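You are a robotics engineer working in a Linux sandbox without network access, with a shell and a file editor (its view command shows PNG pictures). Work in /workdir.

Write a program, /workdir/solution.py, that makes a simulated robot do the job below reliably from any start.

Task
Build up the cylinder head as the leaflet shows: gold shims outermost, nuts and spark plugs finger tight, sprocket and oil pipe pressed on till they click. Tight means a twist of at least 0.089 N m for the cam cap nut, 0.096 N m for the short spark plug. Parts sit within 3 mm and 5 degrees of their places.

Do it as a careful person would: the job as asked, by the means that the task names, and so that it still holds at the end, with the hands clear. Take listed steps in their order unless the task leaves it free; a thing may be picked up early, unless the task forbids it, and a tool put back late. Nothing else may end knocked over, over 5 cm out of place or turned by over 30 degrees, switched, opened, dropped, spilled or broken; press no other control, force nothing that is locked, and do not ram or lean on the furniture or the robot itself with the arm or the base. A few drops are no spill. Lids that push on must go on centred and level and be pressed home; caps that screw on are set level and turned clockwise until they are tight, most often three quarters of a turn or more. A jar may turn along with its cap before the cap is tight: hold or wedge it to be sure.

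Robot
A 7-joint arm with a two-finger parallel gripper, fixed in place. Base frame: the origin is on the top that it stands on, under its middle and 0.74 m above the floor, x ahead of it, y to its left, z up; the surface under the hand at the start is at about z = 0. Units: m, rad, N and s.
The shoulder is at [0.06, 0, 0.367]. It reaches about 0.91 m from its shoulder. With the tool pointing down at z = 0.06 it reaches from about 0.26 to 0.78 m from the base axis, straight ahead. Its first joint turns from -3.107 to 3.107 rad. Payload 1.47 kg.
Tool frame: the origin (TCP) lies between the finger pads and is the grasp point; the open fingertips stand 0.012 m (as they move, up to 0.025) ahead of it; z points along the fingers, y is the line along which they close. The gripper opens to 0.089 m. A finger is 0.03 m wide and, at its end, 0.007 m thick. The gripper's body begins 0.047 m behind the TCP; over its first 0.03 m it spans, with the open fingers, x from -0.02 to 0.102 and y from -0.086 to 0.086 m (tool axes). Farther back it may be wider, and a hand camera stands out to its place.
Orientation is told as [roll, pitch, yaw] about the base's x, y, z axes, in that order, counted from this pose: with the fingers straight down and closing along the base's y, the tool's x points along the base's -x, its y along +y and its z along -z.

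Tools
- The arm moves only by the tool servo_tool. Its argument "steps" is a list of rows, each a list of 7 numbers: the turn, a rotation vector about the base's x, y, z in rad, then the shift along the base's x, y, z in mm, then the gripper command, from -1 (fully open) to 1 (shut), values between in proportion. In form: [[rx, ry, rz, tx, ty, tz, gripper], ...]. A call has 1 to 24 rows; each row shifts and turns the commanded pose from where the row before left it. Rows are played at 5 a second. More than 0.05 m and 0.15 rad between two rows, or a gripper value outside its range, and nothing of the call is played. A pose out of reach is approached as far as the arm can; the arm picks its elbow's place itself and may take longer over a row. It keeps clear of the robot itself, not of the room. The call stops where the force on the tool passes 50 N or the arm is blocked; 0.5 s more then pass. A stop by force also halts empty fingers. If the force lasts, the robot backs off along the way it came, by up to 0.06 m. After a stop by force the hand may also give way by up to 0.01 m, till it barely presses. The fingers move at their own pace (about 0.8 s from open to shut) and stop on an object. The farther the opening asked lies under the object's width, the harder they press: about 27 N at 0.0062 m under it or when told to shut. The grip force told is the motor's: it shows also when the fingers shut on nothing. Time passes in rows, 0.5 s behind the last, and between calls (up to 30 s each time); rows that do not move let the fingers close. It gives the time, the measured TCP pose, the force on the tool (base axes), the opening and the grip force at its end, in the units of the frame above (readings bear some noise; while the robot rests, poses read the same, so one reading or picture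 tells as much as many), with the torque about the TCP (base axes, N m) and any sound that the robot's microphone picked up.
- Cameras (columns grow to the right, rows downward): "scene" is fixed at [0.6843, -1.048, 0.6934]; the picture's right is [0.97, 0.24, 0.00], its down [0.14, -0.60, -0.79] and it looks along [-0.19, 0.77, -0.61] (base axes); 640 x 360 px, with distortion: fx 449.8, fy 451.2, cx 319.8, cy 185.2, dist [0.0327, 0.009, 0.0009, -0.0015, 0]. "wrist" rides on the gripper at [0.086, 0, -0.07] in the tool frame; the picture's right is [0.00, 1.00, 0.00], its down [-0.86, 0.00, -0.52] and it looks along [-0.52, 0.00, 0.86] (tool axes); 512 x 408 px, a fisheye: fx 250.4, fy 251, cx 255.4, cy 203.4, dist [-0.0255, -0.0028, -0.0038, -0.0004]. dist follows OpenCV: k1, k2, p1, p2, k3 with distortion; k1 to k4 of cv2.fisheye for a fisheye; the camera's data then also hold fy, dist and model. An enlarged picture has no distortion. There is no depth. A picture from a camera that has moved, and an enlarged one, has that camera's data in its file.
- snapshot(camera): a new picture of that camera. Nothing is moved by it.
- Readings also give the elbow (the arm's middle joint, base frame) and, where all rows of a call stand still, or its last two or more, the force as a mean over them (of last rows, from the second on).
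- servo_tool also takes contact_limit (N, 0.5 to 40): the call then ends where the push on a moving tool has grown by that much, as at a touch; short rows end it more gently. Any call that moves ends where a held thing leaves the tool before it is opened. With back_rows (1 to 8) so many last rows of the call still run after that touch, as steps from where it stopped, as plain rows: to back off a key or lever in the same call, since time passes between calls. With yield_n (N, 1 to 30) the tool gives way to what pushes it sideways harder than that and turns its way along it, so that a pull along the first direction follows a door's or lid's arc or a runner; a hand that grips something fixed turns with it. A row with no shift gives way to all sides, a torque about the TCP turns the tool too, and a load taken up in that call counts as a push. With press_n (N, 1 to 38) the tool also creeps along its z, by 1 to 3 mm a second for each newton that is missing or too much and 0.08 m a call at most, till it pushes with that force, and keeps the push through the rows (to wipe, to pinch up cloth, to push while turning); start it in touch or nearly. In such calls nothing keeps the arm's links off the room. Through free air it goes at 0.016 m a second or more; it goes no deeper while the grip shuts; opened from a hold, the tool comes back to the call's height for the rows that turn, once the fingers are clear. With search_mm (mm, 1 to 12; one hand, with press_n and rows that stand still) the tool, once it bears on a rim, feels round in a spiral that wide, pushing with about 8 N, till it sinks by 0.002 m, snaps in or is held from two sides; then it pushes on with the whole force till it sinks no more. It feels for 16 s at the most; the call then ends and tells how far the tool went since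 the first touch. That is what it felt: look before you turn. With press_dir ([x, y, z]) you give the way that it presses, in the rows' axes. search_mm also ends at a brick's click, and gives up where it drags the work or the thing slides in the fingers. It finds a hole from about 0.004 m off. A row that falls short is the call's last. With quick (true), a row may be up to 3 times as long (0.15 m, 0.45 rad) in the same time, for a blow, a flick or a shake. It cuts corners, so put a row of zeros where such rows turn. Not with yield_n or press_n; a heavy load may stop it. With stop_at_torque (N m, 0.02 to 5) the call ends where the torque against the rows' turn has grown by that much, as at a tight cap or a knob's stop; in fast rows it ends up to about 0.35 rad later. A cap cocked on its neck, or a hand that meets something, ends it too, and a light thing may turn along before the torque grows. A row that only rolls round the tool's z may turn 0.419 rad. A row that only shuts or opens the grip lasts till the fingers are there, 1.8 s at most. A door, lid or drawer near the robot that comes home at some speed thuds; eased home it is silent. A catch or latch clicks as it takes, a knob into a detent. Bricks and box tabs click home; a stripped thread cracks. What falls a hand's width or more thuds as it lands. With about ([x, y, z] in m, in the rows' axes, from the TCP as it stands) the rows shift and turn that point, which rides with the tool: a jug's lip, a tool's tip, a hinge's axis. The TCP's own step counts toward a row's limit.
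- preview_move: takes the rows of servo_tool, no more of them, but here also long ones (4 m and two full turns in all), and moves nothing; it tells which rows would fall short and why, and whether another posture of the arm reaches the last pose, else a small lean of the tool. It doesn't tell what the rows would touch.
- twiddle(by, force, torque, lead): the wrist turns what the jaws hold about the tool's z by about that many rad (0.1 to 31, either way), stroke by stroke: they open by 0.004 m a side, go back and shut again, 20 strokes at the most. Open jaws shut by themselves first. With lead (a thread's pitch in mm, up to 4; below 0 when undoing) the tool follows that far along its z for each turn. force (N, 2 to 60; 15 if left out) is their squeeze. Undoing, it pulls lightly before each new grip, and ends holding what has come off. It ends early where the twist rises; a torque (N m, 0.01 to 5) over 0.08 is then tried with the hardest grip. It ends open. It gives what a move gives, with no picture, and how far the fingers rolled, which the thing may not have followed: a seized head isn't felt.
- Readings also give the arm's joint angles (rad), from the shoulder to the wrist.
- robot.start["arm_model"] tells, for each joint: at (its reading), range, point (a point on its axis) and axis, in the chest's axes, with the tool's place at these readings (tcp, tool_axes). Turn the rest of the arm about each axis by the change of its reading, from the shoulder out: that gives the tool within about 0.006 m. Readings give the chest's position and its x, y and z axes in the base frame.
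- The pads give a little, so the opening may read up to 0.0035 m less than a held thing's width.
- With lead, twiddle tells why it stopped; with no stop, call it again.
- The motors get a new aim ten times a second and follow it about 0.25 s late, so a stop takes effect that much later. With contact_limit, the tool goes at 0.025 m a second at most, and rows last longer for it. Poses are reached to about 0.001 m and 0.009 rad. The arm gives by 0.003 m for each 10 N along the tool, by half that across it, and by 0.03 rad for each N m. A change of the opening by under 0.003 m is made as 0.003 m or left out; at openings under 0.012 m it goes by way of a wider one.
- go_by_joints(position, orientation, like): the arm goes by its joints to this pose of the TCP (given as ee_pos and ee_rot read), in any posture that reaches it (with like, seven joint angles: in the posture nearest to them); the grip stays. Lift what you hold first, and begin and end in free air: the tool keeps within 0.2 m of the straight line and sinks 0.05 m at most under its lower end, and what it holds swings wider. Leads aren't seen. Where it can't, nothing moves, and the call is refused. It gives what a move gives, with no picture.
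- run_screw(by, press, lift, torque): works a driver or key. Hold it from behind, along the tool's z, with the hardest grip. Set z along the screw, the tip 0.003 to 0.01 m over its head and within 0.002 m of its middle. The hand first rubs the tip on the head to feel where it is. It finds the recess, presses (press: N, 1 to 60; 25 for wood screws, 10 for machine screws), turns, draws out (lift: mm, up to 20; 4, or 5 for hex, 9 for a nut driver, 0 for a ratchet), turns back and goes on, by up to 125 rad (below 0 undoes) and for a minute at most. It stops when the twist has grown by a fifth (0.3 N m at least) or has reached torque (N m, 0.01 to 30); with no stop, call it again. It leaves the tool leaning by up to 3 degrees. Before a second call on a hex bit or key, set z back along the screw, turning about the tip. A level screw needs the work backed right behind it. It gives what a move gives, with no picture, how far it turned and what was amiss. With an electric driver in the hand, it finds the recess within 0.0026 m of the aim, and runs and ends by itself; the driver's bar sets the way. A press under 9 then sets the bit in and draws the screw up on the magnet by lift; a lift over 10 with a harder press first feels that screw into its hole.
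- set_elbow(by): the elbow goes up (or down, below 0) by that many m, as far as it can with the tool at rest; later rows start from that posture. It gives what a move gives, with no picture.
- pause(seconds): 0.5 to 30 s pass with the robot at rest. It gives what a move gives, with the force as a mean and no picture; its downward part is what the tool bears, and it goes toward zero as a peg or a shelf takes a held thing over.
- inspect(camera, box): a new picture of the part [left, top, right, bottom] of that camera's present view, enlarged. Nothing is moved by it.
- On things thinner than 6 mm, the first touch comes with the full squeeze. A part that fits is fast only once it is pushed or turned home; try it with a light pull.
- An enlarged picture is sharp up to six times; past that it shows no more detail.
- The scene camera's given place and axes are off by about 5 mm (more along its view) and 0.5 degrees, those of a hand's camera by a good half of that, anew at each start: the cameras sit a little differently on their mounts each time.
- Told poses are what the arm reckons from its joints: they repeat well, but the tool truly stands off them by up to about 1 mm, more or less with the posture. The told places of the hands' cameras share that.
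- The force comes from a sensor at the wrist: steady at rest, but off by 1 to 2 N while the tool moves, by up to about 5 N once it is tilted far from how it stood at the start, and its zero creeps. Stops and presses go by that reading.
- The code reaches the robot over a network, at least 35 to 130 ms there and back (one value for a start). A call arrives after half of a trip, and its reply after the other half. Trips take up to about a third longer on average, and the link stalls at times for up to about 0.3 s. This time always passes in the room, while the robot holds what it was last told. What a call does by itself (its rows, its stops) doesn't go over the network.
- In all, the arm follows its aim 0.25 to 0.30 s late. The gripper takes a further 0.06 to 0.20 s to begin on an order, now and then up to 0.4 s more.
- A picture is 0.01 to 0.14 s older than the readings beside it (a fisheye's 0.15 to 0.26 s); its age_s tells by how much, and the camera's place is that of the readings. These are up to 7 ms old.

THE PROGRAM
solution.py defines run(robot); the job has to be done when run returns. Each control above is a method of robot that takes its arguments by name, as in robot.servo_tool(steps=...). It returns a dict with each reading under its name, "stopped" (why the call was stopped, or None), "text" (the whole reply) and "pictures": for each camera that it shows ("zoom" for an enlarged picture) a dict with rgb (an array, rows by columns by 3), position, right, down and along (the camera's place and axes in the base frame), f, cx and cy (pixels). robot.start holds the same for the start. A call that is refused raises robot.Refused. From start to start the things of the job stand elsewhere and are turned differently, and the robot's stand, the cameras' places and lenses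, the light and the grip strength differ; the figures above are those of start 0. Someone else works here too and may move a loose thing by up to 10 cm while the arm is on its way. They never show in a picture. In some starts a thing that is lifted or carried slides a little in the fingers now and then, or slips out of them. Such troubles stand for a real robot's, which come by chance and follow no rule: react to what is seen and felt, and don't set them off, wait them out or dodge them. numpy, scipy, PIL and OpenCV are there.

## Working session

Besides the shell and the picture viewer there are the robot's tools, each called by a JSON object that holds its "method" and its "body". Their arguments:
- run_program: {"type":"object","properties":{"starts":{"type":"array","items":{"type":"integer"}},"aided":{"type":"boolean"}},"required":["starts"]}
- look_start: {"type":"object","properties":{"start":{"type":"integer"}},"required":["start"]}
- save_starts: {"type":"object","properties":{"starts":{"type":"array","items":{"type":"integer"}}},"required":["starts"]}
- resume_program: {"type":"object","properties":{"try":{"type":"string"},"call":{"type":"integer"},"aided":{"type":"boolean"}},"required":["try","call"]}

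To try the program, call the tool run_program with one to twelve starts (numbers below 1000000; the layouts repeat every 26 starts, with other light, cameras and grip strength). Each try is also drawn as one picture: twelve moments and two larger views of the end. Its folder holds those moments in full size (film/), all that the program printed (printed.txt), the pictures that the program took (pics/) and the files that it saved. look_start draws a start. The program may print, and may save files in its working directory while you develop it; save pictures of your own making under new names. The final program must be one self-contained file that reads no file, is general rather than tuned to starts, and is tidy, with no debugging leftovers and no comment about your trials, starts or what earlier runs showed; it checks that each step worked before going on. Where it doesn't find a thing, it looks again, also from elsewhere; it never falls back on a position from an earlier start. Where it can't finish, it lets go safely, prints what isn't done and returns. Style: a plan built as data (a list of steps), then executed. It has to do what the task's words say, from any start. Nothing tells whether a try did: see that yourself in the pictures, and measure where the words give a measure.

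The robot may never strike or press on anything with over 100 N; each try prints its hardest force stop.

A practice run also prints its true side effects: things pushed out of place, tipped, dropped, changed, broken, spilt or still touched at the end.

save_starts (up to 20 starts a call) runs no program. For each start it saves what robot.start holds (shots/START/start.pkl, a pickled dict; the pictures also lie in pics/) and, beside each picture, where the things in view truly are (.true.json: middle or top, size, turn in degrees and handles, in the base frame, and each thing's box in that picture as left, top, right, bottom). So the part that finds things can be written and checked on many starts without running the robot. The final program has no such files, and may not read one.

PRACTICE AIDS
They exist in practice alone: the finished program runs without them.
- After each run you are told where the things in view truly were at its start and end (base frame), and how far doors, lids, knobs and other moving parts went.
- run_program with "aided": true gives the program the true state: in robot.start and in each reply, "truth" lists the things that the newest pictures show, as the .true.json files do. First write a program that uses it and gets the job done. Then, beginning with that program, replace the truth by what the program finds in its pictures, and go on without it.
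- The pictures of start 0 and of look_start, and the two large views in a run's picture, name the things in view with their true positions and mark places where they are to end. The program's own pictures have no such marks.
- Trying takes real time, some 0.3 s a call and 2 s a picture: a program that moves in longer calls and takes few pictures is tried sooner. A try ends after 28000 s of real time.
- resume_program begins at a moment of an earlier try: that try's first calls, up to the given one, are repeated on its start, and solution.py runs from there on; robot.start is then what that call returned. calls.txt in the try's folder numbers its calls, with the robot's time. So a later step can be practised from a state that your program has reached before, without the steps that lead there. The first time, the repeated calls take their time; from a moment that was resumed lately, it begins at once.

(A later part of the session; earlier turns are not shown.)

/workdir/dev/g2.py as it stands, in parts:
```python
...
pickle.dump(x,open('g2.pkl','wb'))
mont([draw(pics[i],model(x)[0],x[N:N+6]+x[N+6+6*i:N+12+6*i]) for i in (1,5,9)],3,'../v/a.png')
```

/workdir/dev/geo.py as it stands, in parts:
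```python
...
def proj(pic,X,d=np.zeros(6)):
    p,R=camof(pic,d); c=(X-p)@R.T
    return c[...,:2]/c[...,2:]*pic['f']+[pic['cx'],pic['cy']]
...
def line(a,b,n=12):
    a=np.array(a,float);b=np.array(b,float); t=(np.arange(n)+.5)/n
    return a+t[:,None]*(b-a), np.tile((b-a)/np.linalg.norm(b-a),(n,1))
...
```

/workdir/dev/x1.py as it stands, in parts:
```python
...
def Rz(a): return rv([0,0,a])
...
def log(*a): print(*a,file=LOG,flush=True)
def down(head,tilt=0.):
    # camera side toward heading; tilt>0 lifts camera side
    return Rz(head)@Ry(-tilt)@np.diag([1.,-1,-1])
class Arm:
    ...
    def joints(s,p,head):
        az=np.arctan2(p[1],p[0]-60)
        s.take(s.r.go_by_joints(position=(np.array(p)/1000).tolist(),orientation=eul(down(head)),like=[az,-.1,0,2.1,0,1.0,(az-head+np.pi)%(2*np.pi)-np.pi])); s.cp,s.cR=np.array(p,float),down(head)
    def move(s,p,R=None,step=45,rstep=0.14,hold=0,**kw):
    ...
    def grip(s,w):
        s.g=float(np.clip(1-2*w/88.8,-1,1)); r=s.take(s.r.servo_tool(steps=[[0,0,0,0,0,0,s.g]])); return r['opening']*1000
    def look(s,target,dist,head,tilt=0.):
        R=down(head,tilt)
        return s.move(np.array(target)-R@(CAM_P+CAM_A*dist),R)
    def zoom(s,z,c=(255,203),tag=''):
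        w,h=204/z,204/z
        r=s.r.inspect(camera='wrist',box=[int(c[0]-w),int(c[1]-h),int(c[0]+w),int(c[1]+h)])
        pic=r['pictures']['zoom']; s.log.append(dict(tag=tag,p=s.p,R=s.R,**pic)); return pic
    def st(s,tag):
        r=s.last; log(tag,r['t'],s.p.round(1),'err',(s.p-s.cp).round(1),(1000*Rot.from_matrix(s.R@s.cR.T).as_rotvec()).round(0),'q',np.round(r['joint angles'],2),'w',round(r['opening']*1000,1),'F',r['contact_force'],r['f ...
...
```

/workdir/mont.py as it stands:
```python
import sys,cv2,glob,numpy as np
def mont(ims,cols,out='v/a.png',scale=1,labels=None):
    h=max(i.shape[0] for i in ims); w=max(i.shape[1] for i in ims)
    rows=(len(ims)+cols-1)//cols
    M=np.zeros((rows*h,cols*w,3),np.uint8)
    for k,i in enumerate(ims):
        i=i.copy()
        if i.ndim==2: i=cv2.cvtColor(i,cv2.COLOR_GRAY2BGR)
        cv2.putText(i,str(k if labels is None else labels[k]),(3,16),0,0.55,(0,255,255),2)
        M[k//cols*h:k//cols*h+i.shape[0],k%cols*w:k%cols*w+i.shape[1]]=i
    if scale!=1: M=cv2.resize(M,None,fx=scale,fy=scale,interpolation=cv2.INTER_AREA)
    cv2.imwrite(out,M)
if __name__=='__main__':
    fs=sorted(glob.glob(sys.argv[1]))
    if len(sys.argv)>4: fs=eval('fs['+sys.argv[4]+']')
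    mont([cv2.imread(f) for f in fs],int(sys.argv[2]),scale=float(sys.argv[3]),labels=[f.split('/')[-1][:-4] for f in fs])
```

View /workdir/v/a.png

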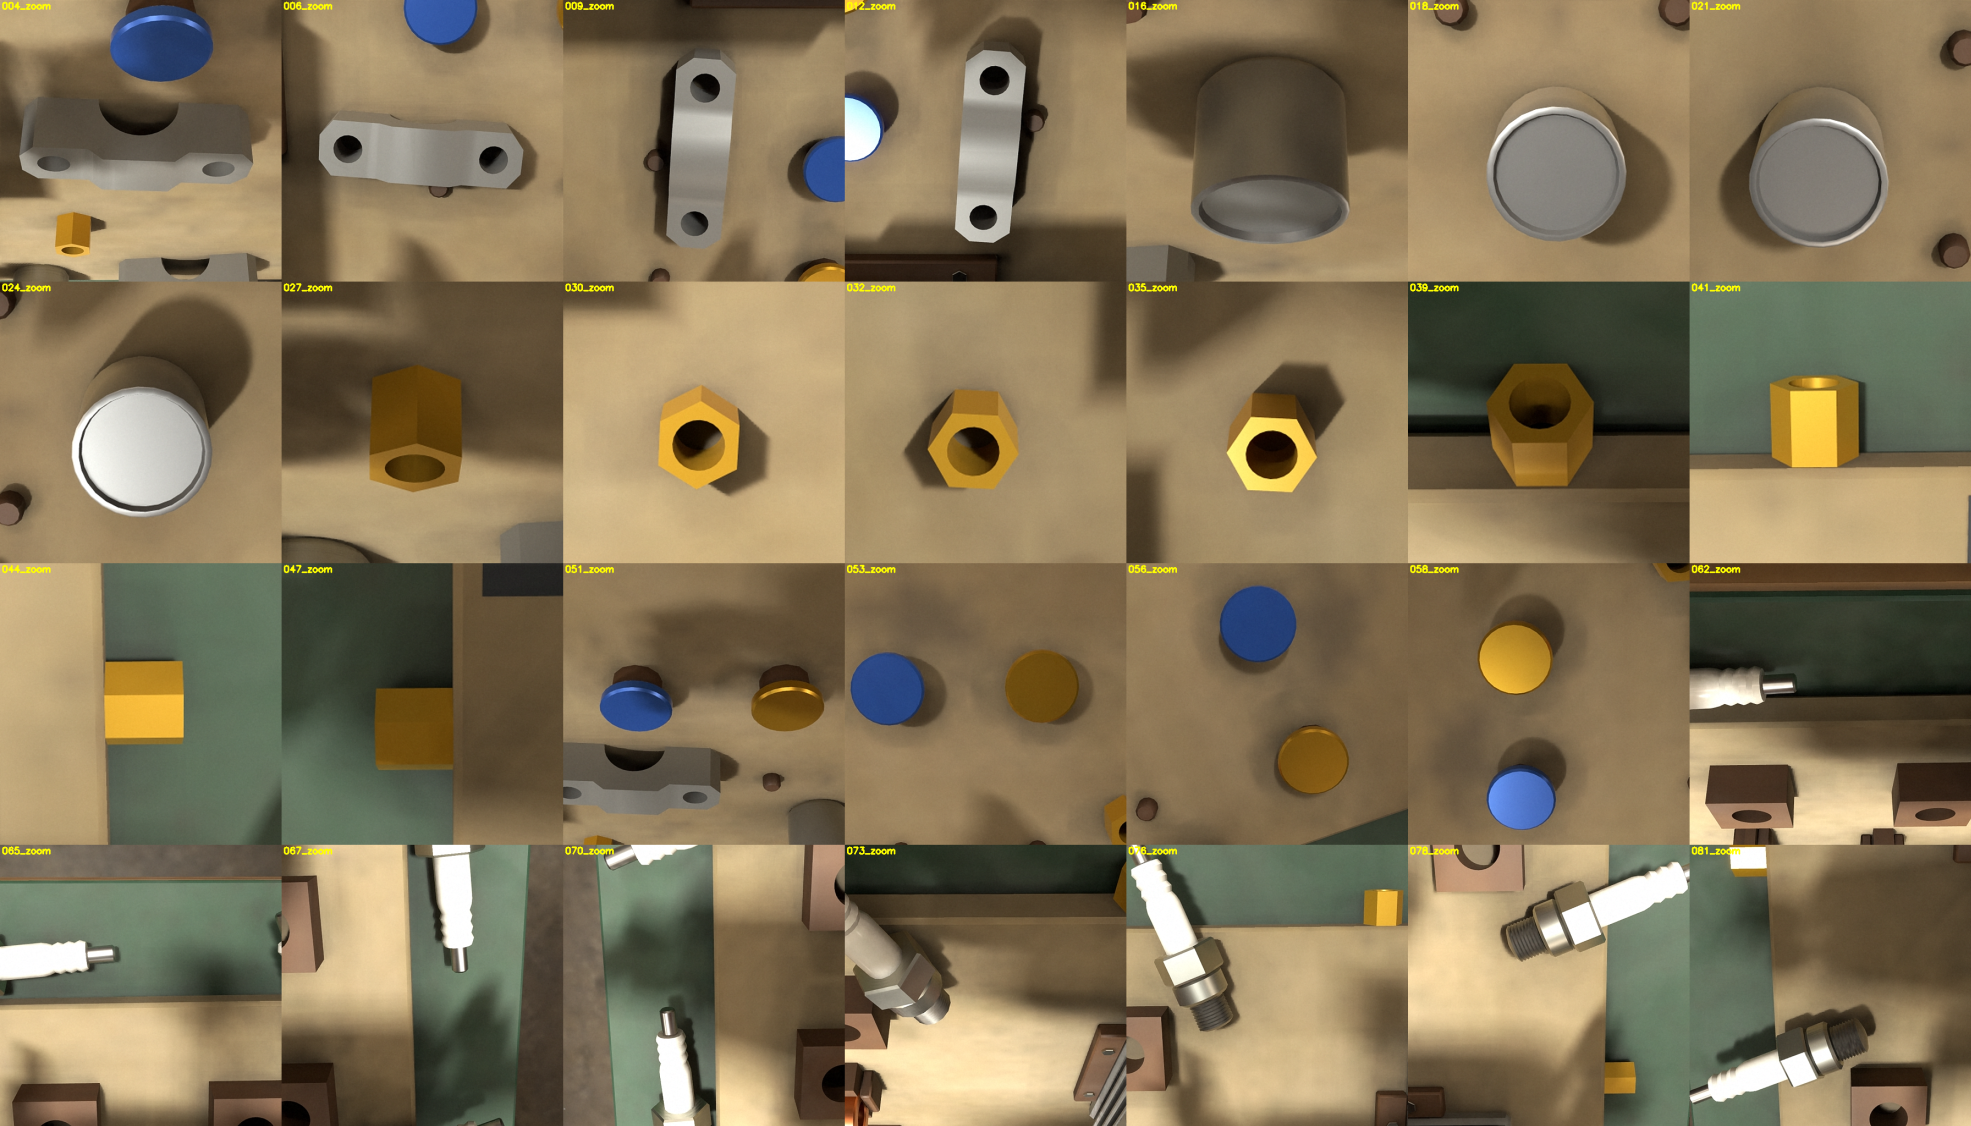

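```bash
cd /workdir; cat runs/006_start1/log.txt | awk 'NR>10 && NR<=38' | sed 's/q \[.*\] w 88.8//' | tr -s ' '| cut -c1-120; python3 mont.py 'runs/006_start1/pics/*zoom.png' 6 0.6 28:
```

```text
nut 42.1 [ 346.8 -401.9 99.7] err [0.5 0.1 0.3] [2. 2. 4.] F [0.0, -0.5, -0.1] [0.07, -0.01, 0.02]
nut 45.3 [ 366.6 -412.4 101.2] err [1.6 0.5 0.3] [2. 7. 6.] F [0.1, -0.1, -0.2] [0.02, 0.02, 0.0]
nut 50.8 [ 366.9 -392.1 101.5] err [ 1.9 -1. 0.6] [-1. -2. 5.] F [-0.5, -0.3, 0.0] [0.06, -0.08, 0.01]
nut2 56.5 [ 615.5 -150.7 63.1] err [ 1.7 -0.7 1.3] [ 3. -4. -1.] F [1.2, 0.4, 0.1] [-0.06, 0.15, 0.04]
nut2 58.6 [ 575.1 -150.9 85.9] err [ 0.8 -0.9 1.5] [2. 0. 4.] F [-0.4, -0.3, -0.2] [0.05, -0.08, 0.02]
nut2 61.8 [ 594.5 -162.1 86.8] err [ 1.5 -1.2 0.9] [3. 4. 5.] F [-0.4, 0.1, -0.3] [0.0, -0.06, -0.01]
nut2 67.3 [ 594.6 -140.7 86.8] err [ 1.6 -1.6 0.9] [ 1. -9. 4.] F [-0.5, -0.1, 0.2] [0.01, -0.08, 0.02]
STOP None ['out of reach, approached as far as the arm can: row 8 (row 8: the arm is stretched; short by 0.023 m and 0.0
shim 73.1 [ 535. -447.2 106.3] err [0. 0. 0.] [0. 0. 0.] F [0.5, -0.1, 0.4] [0.03, 0.04, 0.0]
shim 75.8 [ 469.7 -549.1 112.7] err [1. 0.9 0.6] [ 2. -5. -3.] F [0.0, 0.0, -0.1] [0.0, -0.02, -0.01]
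STOP None ['out of reach, approached as far as the arm can: row 10 (row 10: the arm is stretched; short by 0.002 m and 0
shim 79.4 [ 481.8 -554.4 113.8] err [0. 0. 0.] [0. 0. 0.] F [0.1, 0.3, -0.3] [-0.03, 0.01, 0.0]
shim 84.1 [ 485.4 -542.5 114.3] err [0.4 0. 1. ] [ 3. 2. -5.] F [-0.1, 0.0, 0.2] [0.02, -0.02, 0.0]
plug 90.6 [628.2 -9.6 76.6] err [0. 0.4 1.8] [-4. -2. -2.] F [0.5, 0.9, 0.2] [-0.1, 0.06, 0.06]
plug 93.4 [576. -9.6 106.7] err [-0.2 0.4 -0.1] [-5. 2. -2.] F [-0.1, -0.3, -0.4] [0.05, -0.04, 0.01]
plug 97.3 [590.2 -13.4 109. ] err [0.2 0.7 1.3] [ 1. -2. -5.] F [0.0, -0.1, -0.1] [0.01, -0.01, -0.01]
plug 102.7 [590.7 -3.6 109.6] err [0.7 2.3 1.9] [-2. -3. -2.] F [0.1, -0.3, -0.2] [0.05, 0.02, -0.01]
plug2 107.5 [ 603.4 -103. 90.7] err [0.2 2. 0.9] [ 4. -3. 3.] F [1.1, -0.1, -0.1] [0.02, 0.15, -0.01]
plug2 109.4 [ 551.4 -103. 123.3] err [0.2 2. 1.5] [-3. -5. 5.] F [-0.2, -0.3, 0.0] [0.04, -0.04, 0.0]
plug2 112.6 [ 566.3 -107. 124.2] err [1.3 2.1 1.5] [2. 3. 1.] F [0.2, 0.2, -0.1] [-0.01, 0.03, -0.01]
plug2 118.0 [566.7 -97.3 124.5] err [1.7 3.6 1.8] [-6. -2. -0.] F [0.2, -0.3, 0.0] [0.05, 0.02, 0.0]
hold 122.8 [537.3 -6.7 126.7] err [0.9 3.3 1.8] [ 2. -2. -3.] F [1.2, 0.2, -0.3] [-0.01, 0.18, 0.01]
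hold 124.7 [454.2 -6.9 182. ] err [0.8 3.1 1.7] [-2. -0. 3.] F [-0.6, -0.8, 0.1] [0.12, -0.08, 0.02]
hold 127.9 [456. 6.6 182.1] err [1. 3.7 2.4] [6. 5. 2.] F [0.2, 0.1, -0.4] [0.0, 0.02, 0.0]
hold 133.3 [456.1 -18.1 182.4] err [1.1 4.8 2.7] [-1. -5. -2.] F [0.0, -0.6, -0.2] [0.08, -0.01, 0.0]
pipe 137.9 [421.9 -15.9 117.2] err [1.4 4.1 2.4] [ 4. 3. -1.] F [1.0, -0.3, -0.1] [0.05, 0.14, -0.03]
pipe 139.9 [357.5 -15.8 159.2] err [1.4 4.2 3. ] [ 4. -6. 3.] F [-0.5, -0.3, -0.4] [0.05, -0.09, 0.0]
pipe 143.0 [365.9 -13.8 158.3] err [0.9 3.5 1.8] [4. 9. 2.] F [0.0, 0.2, -0.3] [-0.02, 0.0, -0.01]
```

View /workdir/v/a.png

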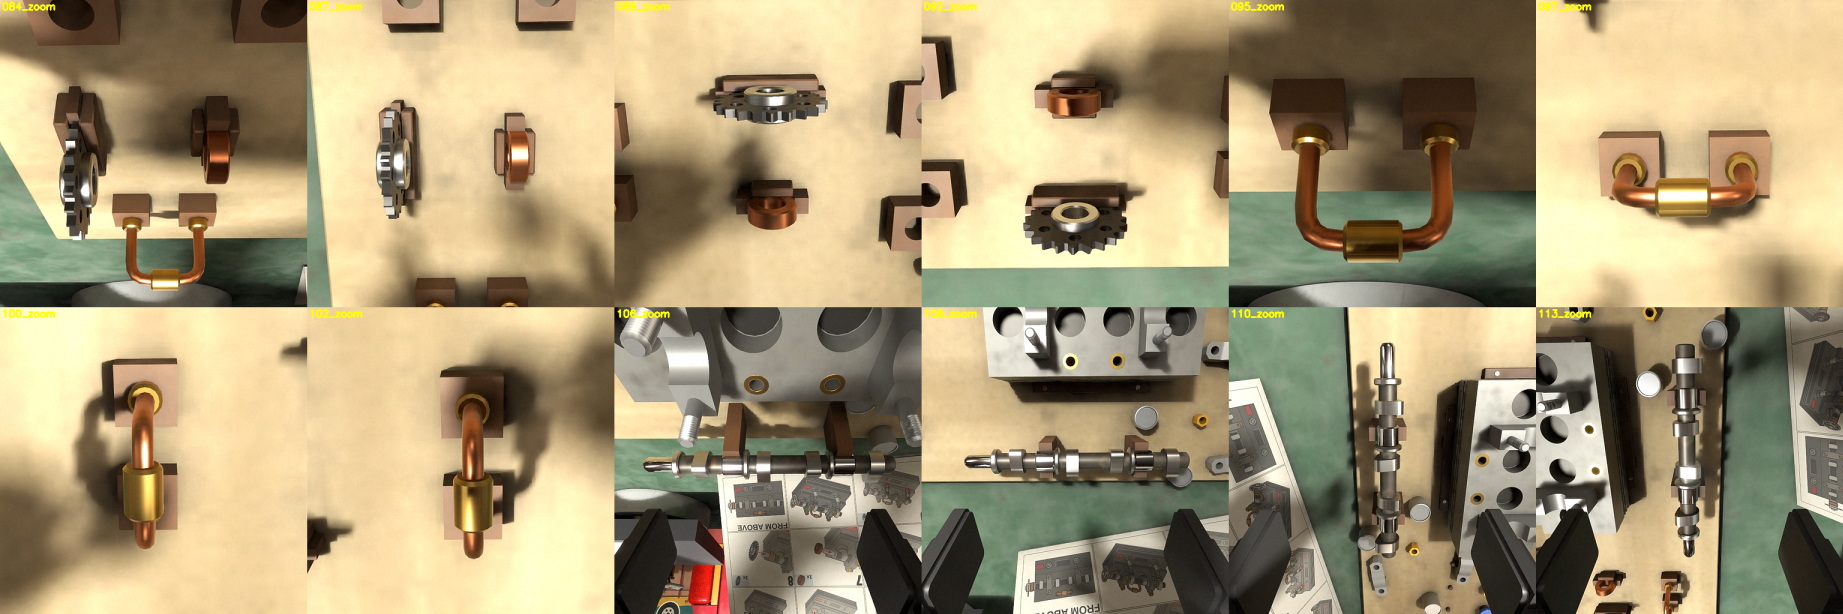

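```bash
cd /workdir
cat dev/x1.py > solution.py; cat >> solution.py <<'E'
def run(robot):
    a=Arm(robot); S=robot.start['pictures']['scene']
    def sz(X,h,tag):
        c=np.array([S['right'],S['down'],S['along']])@(np.array(X)/1000-S['position']); x,y=c[:2]/c[2]*S['f']+[S['cx'],S['cy']]
        r=robot.inspect(camera='scene',box=[int(x-h*16/9),int(y-h),int(x+h*16/9),int(y+h)]); a.log.append(dict(tag=tag,p=a.p,R=a.R,w=a.last['opening']*1000,**r['pictures']['zoom']))
    a.joints([420,-200,300],-0.5)
    a.move([570,-370,480],down(-0.55,np.pi/2)@Rz(0)); a.st('h')
    a.move([560,-330,520],down(-1.6,np.pi/2)@Rz(0)); a.st('h')
    for w in (88.8,35,14):
        a.grip(w); sz(a.p-a.R[:,2]*25,62,'front')
    a.move(a.p,a.R@Rz(np.pi/2)); a.st('h'); sz(a.p-a.R[:,2]*25,62,'side'); sz(a.p-a.R[:,2]*110,130,'side')
    a.move(a.p,a.R@Rz(-np.pi/2)); a.grip(88.8)
    a.joints([480,-100,330],-0.2)
    for X,head,tilt,z in (([200,-400,100],0,-0.1,1.5),([200,-400,100],-1.0,-0.1,1.5),([590,-45,10],0,.5,4),([590,-45,10],1.57,.5,4),([590,-45,10],-1.57,.0,4)):
        a.look(X,330 if z<2 else 230,head,tilt); a.st('l'); a.zoom(z,tag='leaf' if z<2 else 'plug'); log(a.r.inspect(camera='wrist',box=[200,150,300,250]).get('truth'))
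    pickle.dump(a.log,open('log.pkl','wb'))
E
```

```text
(no output)
```

{"method": "run_program", "body": {"starts": [1], "aided": true}}

```text
start 1: the program crashed; ended at 16 s after 12 calls; force stops 0; side effects: none; picture: runs/007_start1/film.png
truly, at the start (base frame, m): bucket tappet middle [0.395, -0.503, 0.027], turned -99.0 degrees; gold valve shim middle [0.485, -0.575, 0.025], turned 90.0 degrees; bucket tappet middle [0.369, -0.332, 0.027], turned 49.0 degrees; blue valve shim middle [0.485, -0.528, 0.025], turned 90.0 degrees; bucket tappet middle [0.299, -0.379, 0.027], turned -2.0 degrees; blue valve shim middle [0.485, -0.434, 0.025], turned 90.0 degrees; bucket tappet middle [0.583, -0.269, 0.027], turned 125.0 degrees; gold valve shim middle [0.485, -0.481, 0.025], turned 90.0 degrees; twin camshaft middle [0.327, -0.251, 0.075], turned -79.0 degrees; cam bearing cap middle [0.44, -0.428, 0.025], turned -4.0 degrees; cam bearing cap middle [0.313, -0.45, 0.025], turned 8.0 degrees; thrust spacer middle [0.455, -0.045, 0.035], turned -180.0 degrees; cam cap nut middle [0.399, -0.621, 0.007], turned -153.0 degrees; cam cap nut middle [0.438, -0.604, 0.022], turned -146.0 degrees; cam cap nut middle [0.365, -0.402, 0.022], turned 87.0 degrees; cam cap nut middle [0.593, -0.15, 0.007], turned 89.0 degrees
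truly, at the end (base frame, m): bucket tappet middle [0.395, -0.503, 0.027], turned -99.0 degrees; gold valve shim middle [0.485, -0.575, 0.025], turned 90.0 degrees; bucket tappet middle [0.369, -0.332, 0.027], turned 49.0 degrees; blue valve shim middle [0.485, -0.528, 0.025], turned 90.0 degrees; bucket tappet middle [0.299, -0.379, 0.027], turned -2.0 degrees; blue valve shim middle [0.485, -0.434, 0.025], turned 90.0 degrees; bucket tappet middle [0.583, -0.269, 0.027], turned 125.0 degrees; gold valve shim middle [0.485, -0.481, 0.025], turned 90.0 degrees; twin camshaft middle [0.327, -0.251, 0.075], turned -79.0 degrees; cam bearing cap middle [0.44, -0.428, 0.025], turned -4.0 degrees; cam bearing cap middle [0.313, -0.45, 0.025], turned 8.0 degrees; cam cap nut middle [0.399, -0.621, 0.007], turned -153.0 degrees; cam cap nut middle [0.438, -0.604, 0.022], turned -146.0 degrees; cam cap nut middle [0.365, -0.402, 0.022], turned 87.0 degrees; cam cap nut middle [0.593, -0.15, 0.007], turned 89.0 degrees; copper oil pipe middle [0.36, -0.02, 0.047], turned 90.0 degrees
Traceback (most recent call last):
  File "solution.py", line 58, in run
    a.move(a.p,a.R@Rz(np.pi/2)); a.st('h'); sz(a.p-a.R[:,2]*25,62,'side'); sz(a.p-a.R[:,2]*110,130,'side')
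                                                                           ~~^^^^^^^^^^^^^^^^^^^^^^^^^^^^^
  File "solution.py", line 52, in sz
    r=robot.inspect(camera='scene',box=[int(x-h*16/9),int(y-h),int(x+h*16/9),int(y+h)]); a.log.append(dict(tag=tag,p=a.p,R=a.R,w=a.last['opening']*1000,**r['pictures']['zoom']))
Refused: -5 is not a number from 0 to 360
```

```bash
cd /workdir; cut -c1-420 runs/007_start1/log.txt | grep -v '^l '; cd dev; cat > g4.py <<'E'
from geo import *
L=pickle.load(open('/workdir/runs/007_start1/log.pkl','rb'))
def ortho(p,o,e1,e2,r1,r2,s=3,d=np.zeros(6),step=10):
    a,b=np.meshgrid(np.arange(r1[0],r1[1],1/s),np.arange(r2[0],r2[1],1/s))
    q=proj(p,o+a[...,None]*e1+b[...,None]*e2,d).astype(np.float32)
    im=cv2.remap(p['rgb'][:,:,::-1].copy(),q[...,0],q[...,1],cv2.INTER_CUBIC)
    im=(255*(im/255.)**0.7).astype(np.uint8); ov=im.copy()
    for t in range(-500,500,step):
        if r1[0]<t<r1[1]: x=int((t-r1[0])*s); cv2.line(ov,(x,0),(x,9999),(0,0,255) if t%(5*step)==0 else (0,255,0),1); t%(2*step)==0 and cv2.putText(im,str(t),(x-8,im.shape[0]-4),0,.35,(0,255,255),1)
        if r2[0]<t<r2[1]: y=int((t-r2[0])*s); cv2.line(ov,(0,y),(9999,y),(0,0,255) if t%(5*step)==0 else (0,255,0),1); t%(2*step)==0 and cv2.putText(im,str(t),(0,y+4),0,.35,(0,255,255),1)
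    return cv2.addWeighted(im,.75,ov,.25,0)
if __name__=='__main__':
    ims=[ortho(p,p['p'],p['R'][:,1],p['R'][:,2],(-75,95),(-110,35),2.6) for p in L[:3]]+[ortho(L[3],L[3]['p'],L[3]['R'][:,0],L[3]['R'][:,2],(-55,115),(-110,35),2.6),ortho(L[4],L[4]['p'],L[4]['R'][:,0],L[4]['R'][:,2],(-170,170),(-260,30),1.3,step=20),cv2.resize(L[5]['rgb'][:,:,::-1],(377,377))]
    mont(ims,3,'../v/a.png')
E
python3 g4.py
```

```text
h 6.3 [ 570.  -369.9  480.2] err [0.  0.1 0.2] [5. 2. 3.] q [ 0.2   0.45 -1.08  2.24 -0.32 -1.03  0.58] w 88.8 F [-1.5, 0.2, -1.2] [-0.11, -0.16, 0.09]
h 8.5 [ 560.4 -330.3  519.5] err [ 0.4 -0.3 -0.5] [-0. -2.  2.] q [ 0.73  1.82 -1.99  1.92  0.81  0.67  0.75] w 88.8 F [-0.3, -0.1, -0.6] [-0.09, 0.0, 0.03]
h 15.4 [ 561.2 -330.3  520.3] err [0.6 0.1 0.5] [-2. -4.  2.] q [ 0.74  1.8  -1.98  1.92  0.78  0.65  2.34] w 14.0 F [-1.0, -0.1, -0.7] [-0.12, 0.0, 0.12]Traceback (most recent call last):
  File "/workdir/dev/g4.py", line 2, in <module>
    L=pickle.load(open('/workdir/runs/007_start1/log.pkl','rb'))
                  ~~~~^^^^^^^^^^^^^^^^^^^^^^^^^^^^^^^^^^^^^^^^^
FileNotFoundError: [Errno 2] No such file or directory: '/workdir/runs/007_start1/log.pkl'
```

View /workdir/v/a.png

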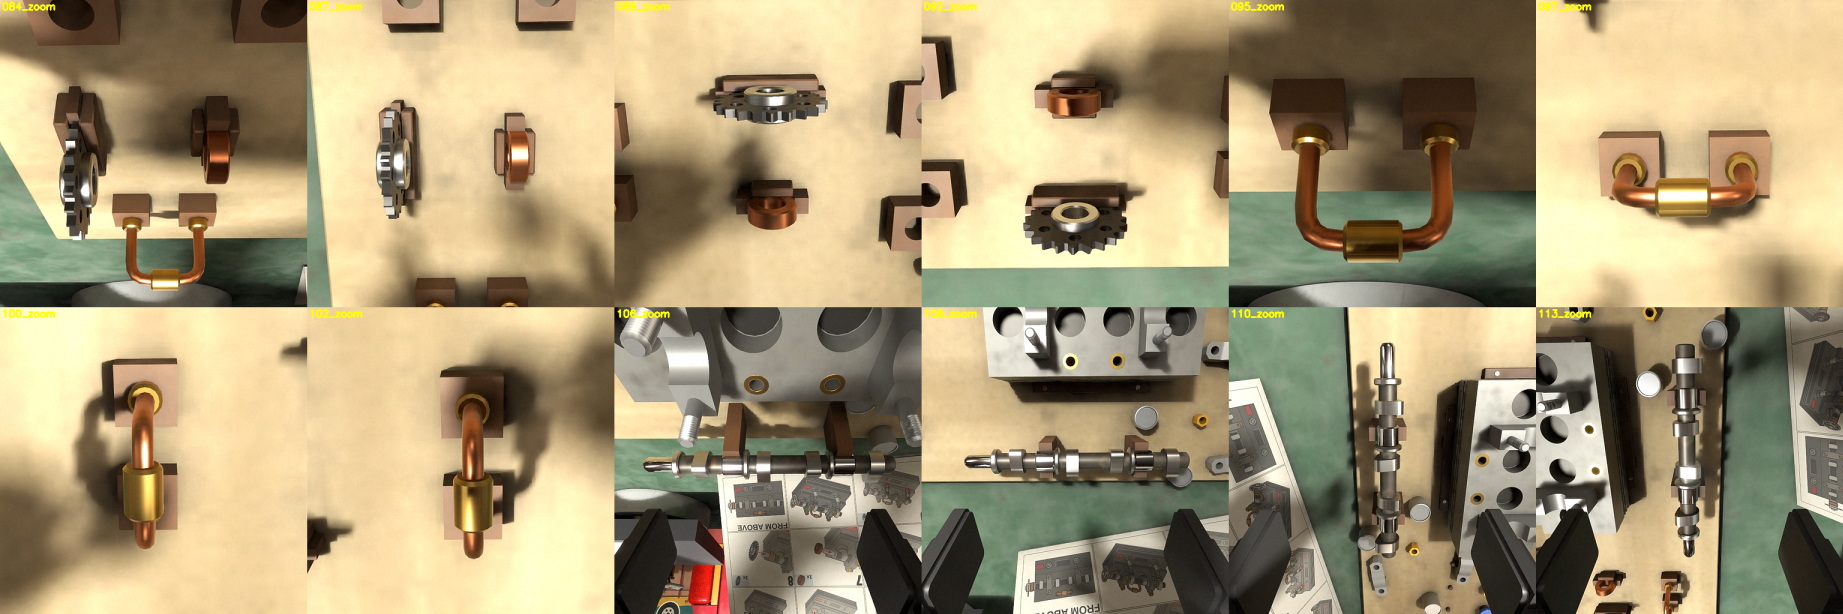

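```bash
cd /workdir; sed -i "s|box=\[int(x-h\*16/9),int(y-h),int(x+h\*16/9),int(y+h)\]|box=[max(0,int(x-h*16/9)),max(0,int(y-h)),min(640,int(x+h*16/9)),min(360,int(y+h))]|" solution.py; sed -i 's/007_start1/008_start1/' dev/g4.py
```

```text
(no output)
```

{"method": "run_program", "body": {"starts": [1], "aided": true}}

```text
start 1: the program ran to its end; ended at 44 s after 30 calls; force stops 0; side effects: none; picture: runs/008_start1/film.png
truly, at the start (base frame, m): bucket tappet middle [0.395, -0.503, 0.027], turned -99.0 degrees; gold valve shim middle [0.485, -0.575, 0.025], turned 90.0 degrees; bucket tappet middle [0.369, -0.332, 0.027], turned 49.0 degrees; blue valve shim middle [0.485, -0.528, 0.025], turned 90.0 degrees; bucket tappet middle [0.299, -0.379, 0.027], turned -2.0 degrees; blue valve shim middle [0.485, -0.434, 0.025], turned 90.0 degrees; bucket tappet middle [0.583, -0.269, 0.027], turned 125.0 degrees; gold valve shim middle [0.485, -0.481, 0.025], turned 90.0 degrees; twin camshaft middle [0.327, -0.251, 0.075], turned -79.0 degrees; cam bearing cap middle [0.44, -0.428, 0.025], turned -4.0 degrees; cam bearing cap middle [0.313, -0.45, 0.025], turned 8.0 degrees; thrust spacer middle [0.455, -0.045, 0.035], turned -180.0 degrees; cam cap nut middle [0.399, -0.621, 0.007], turned -153.0 degrees; cam cap nut middle [0.438, -0.604, 0.022], turned -146.0 degrees; cam cap nut middle [0.365, -0.402, 0.022], turned 87.0 degrees; cam cap nut middle [0.593, -0.15, 0.007], turned 89.0 degrees
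truly, at the end (base frame, m): bucket tappet middle [0.395, -0.503, 0.027], turned -99.0 degrees; gold valve shim middle [0.485, -0.575, 0.025], turned 90.0 degrees; bucket tappet middle [0.369, -0.332, 0.027], turned 49.0 degrees; blue valve shim middle [0.485, -0.528, 0.025], turned 90.0 degrees; bucket tappet middle [0.299, -0.379, 0.027], turned -2.0 degrees; blue valve shim middle [0.485, -0.434, 0.025], turned 90.0 degrees; bucket tappet middle [0.583, -0.269, 0.027], turned 125.0 degrees; gold valve shim middle [0.485, -0.481, 0.025], turned 90.0 degrees; twin camshaft middle [0.327, -0.251, 0.075], turned -79.0 degrees; cam bearing cap middle [0.44, -0.428, 0.025], turned -4.0 degrees; cam bearing cap middle [0.313, -0.45, 0.025], turned 8.0 degrees; thrust spacer middle [0.455, -0.045, 0.035], turned -180.0 degrees; cam cap nut middle [0.399, -0.621, 0.007], turned -153.0 degrees; cam cap nut middle [0.438, -0.604, 0.022], turned -146.0 degrees; cam cap nut middle [0.365, -0.402, 0.022], turned 87.0 degrees; cam cap nut middle [0.593, -0.15, 0.007], turned 89.0 degrees
```

```bash
cd /workdir; cut -c1-420 runs/008_start1/log.txt | grep -v '^[lh] '; cd dev; python3 g4.py
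```

```text
[{'name': 'bucket tappet', 'centre': [0.395, -0.503, 0.027], 'size': [0.027, 0.027, 0.024], 'yaw': -99.0, 'tilt': 0, 'foot_top_z': [0.015, 0.039]}, {'name': 'gold valve shim', 'centre': [0.485, -0.575, 0.025], 'size': [0.022, 0.022, 0.004], 'yaw': 90.0, 'tilt': 0, 'foot_top_z': [0.023, 0.027]}, {'name': 'bucket tappet', 'centre': [0.369, -0.332, 0.027], 'size': [0.027, 0.027, 0.024], 'yaw': 49.0, 'tilt': 0, 'foot_top
[{'name': 'bucket tappet', 'centre': [0.395, -0.503, 0.027], 'size': [0.027, 0.027, 0.024], 'yaw': -99.0, 'tilt': 0, 'foot_top_z': [0.015, 0.039]}, {'name': 'gold valve shim', 'centre': [0.485, -0.575, 0.025], 'size': [0.022, 0.022, 0.004], 'yaw': 90.0, 'tilt': 0, 'foot_top_z': [0.023, 0.027]}, {'name': 'bucket tappet', 'centre': [0.369, -0.332, 0.027], 'size': [0.027, 0.027, 0.024], 'yaw': 49.0, 'tilt': 0, 'foot_top
[{'name': 'bucket tappet', 'centre': [0.395, -0.503, 0.027], 'size': [0.027, 0.027, 0.024], 'yaw': -99.0, 'tilt': 0, 'foot_top_z': [0.015, 0.039]}, {'name': 'gold valve shim', 'centre': [0.485, -0.575, 0.025], 'size': [0.022, 0.022, 0.004], 'yaw': 90.0, 'tilt': 0, 'foot_top_z': [0.023, 0.027]}, {'name': 'bucket tappet', 'centre': [0.369, -0.332, 0.027], 'size': [0.027, 0.027, 0.024], 'yaw': 49.0, 'tilt': 0, 'foot_top
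[{'name': 'bucket tappet', 'centre': [0.395, -0.503, 0.027], 'size': [0.027, 0.027, 0.024], 'yaw': -99.0, 'tilt': 0, 'foot_top_z': [0.015, 0.039]}, {'name': 'gold valve shim', 'centre': [0.485, -0.575, 0.025], 'size': [0.022, 0.022, 0.004], 'yaw': 90.0, 'tilt': 0, 'foot_top_z': [0.023, 0.027]}, {'name': 'bucket tappet', 'centre': [0.369, -0.332, 0.027], 'size': [0.027, 0.027, 0.024], 'yaw': 49.0, 'tilt': 0, 'foot_top
[{'name': 'bucket tappet', 'centre': [0.395, -0.503, 0.027], 'size': [0.027, 0.027, 0.024], 'yaw': -99.0, 'tilt': 0, 'foot_top_z': [0.015, 0.039]}, {'name': 'gold valve shim', 'centre': [0.485, -0.575, 0.025], 'size': [0.022, 0.022, 0.004], 'yaw': 90.0, 'tilt': 0, 'foot_top_z': [0.023, 0.027]}, {'name': 'bucket tappet', 'centre': [0.369, -0.332, 0.027], 'size': [0.027, 0.027, 0.024], 'yaw': 49.0, 'tilt': 0, 'foot_top
```

View /workdir/v/a.png

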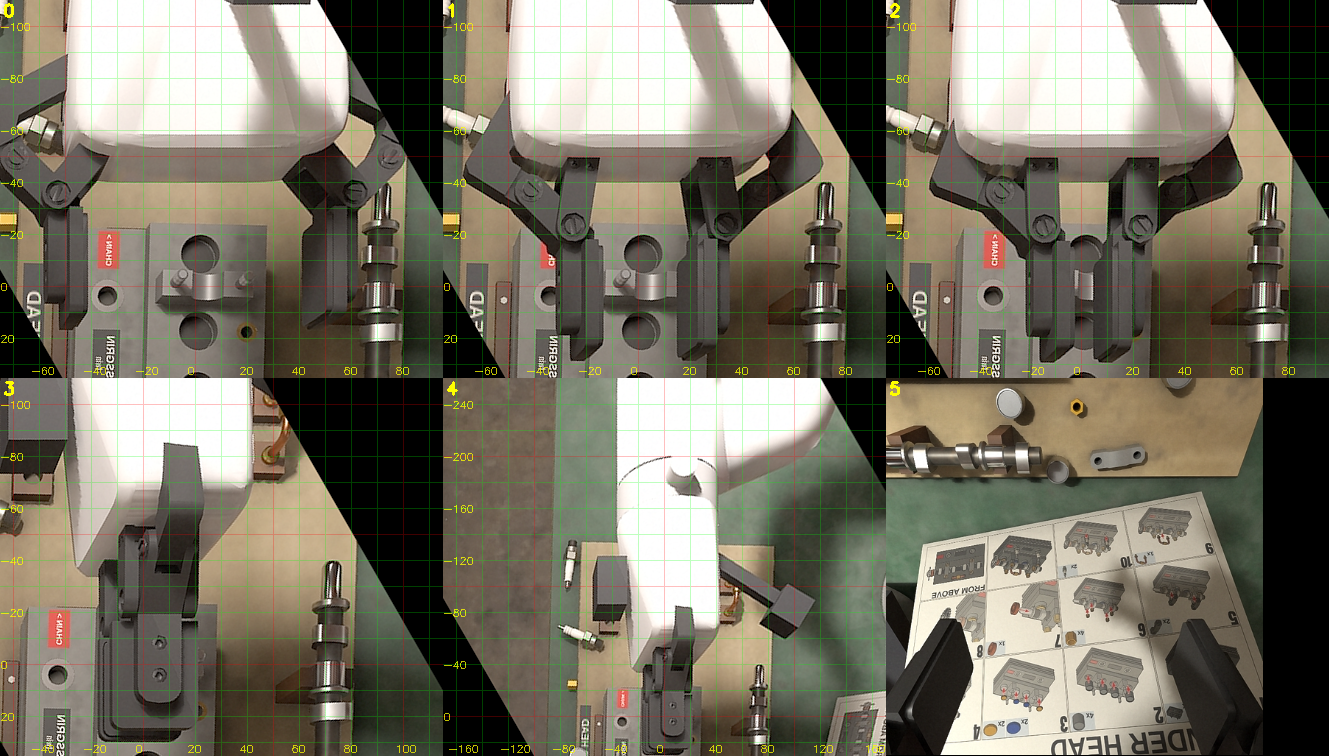

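```bash
cd /workdir; python3 - <<'E'
import json,glob
seen={}
for l in open('runs/008_start1/log.txt'):
    if l.startswith('['):
        for t in eval(l): seen[(t['name'],tuple(t['centre']))]=t
for t in seen.values():
    if t['name'].split()[-1] not in('tappet','shim','cap','nut'): print(t)
E
```

```text
{'name': 'twin camshaft', 'centre': [0.327, -0.251, 0.075], 'size': [0.029, 0.029, 0.229], 'yaw': -79.0, 'tilt': 90, 'foot_top_z': [0.061, 0.09]}
{'name': 'thrust spacer', 'centre': [0.455, -0.045, 0.035], 'size': [0.028, 0.028, 0.01], 'yaw': -180.0, 'tilt': 90, 'foot_top_z': [0.021, 0.049]}
```

```bash
cd /workdir
cd dev; cat > g5.py <<'E'
from g4 import *
L6=pickle.load(open('/workdir/runs/006_start1/log.pkl','rb'))
d=np.array([1.2,-1.6,1.3,-1.3,1.05,3.2]); ex,ey,ez=np.eye(3)
A=Rz(np.radians(90.8)); u,v=A[:,0],A[:,1]
O=np.array([332.3,-244.6,0])-19*u-132*v
print(O)
cam=ortho(L6[37],O+132*v+75*ez,u,v,(-105,145),(-25,25),6,d,5)
c=np.array([440,-428,15.]); B=Rz(np.radians(-4)); 
ims=[ortho(L6[1],c+16*ez,B[:,1],B[:,0],(-40,40),(-15,15),6,d,5),ortho(L6[0],c+9*B[:,0],B[:,1],-ez,(-40,40),(-25,5),6,d,5),
 ortho(L[8],np.array([597,-45,9.]),ey,ex,(-40,40),(-15,15),6,d,5)]
row2=np.hstack(ims)
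i3=[ortho(L6[29],O+225*u+4*v+35*ez,u,v,(-20,75),(-35,35),4.5,d,5),ortho(L6[32],O+99*v,u,-ez,(210,290),(-80,-10),4.5,d,5),ortho(L6[31],O+280*u+4*v,v,-ez,(-35,35),(-80,-10),4.5,d,5),ortho(L6[4],np.array([395,-503,39.]),ey,ex,(-20,20),(-35,35),4.5,d,5)]
row3=np.hstack(i3)
W=max(cam.shape[1],row2.shape[1],row3.shape[1]); pad=lambda i:np.pad(i,((0,4),(0,W-i.shape[1]),(0,0)))
cv2.imwrite('../v/a.png',np.vstack([pad(cam),pad(row2),pad(row3)]))
E
python3 g5.py
```

```text
[ 464.5524146  -261.75514015    0.        ]
```

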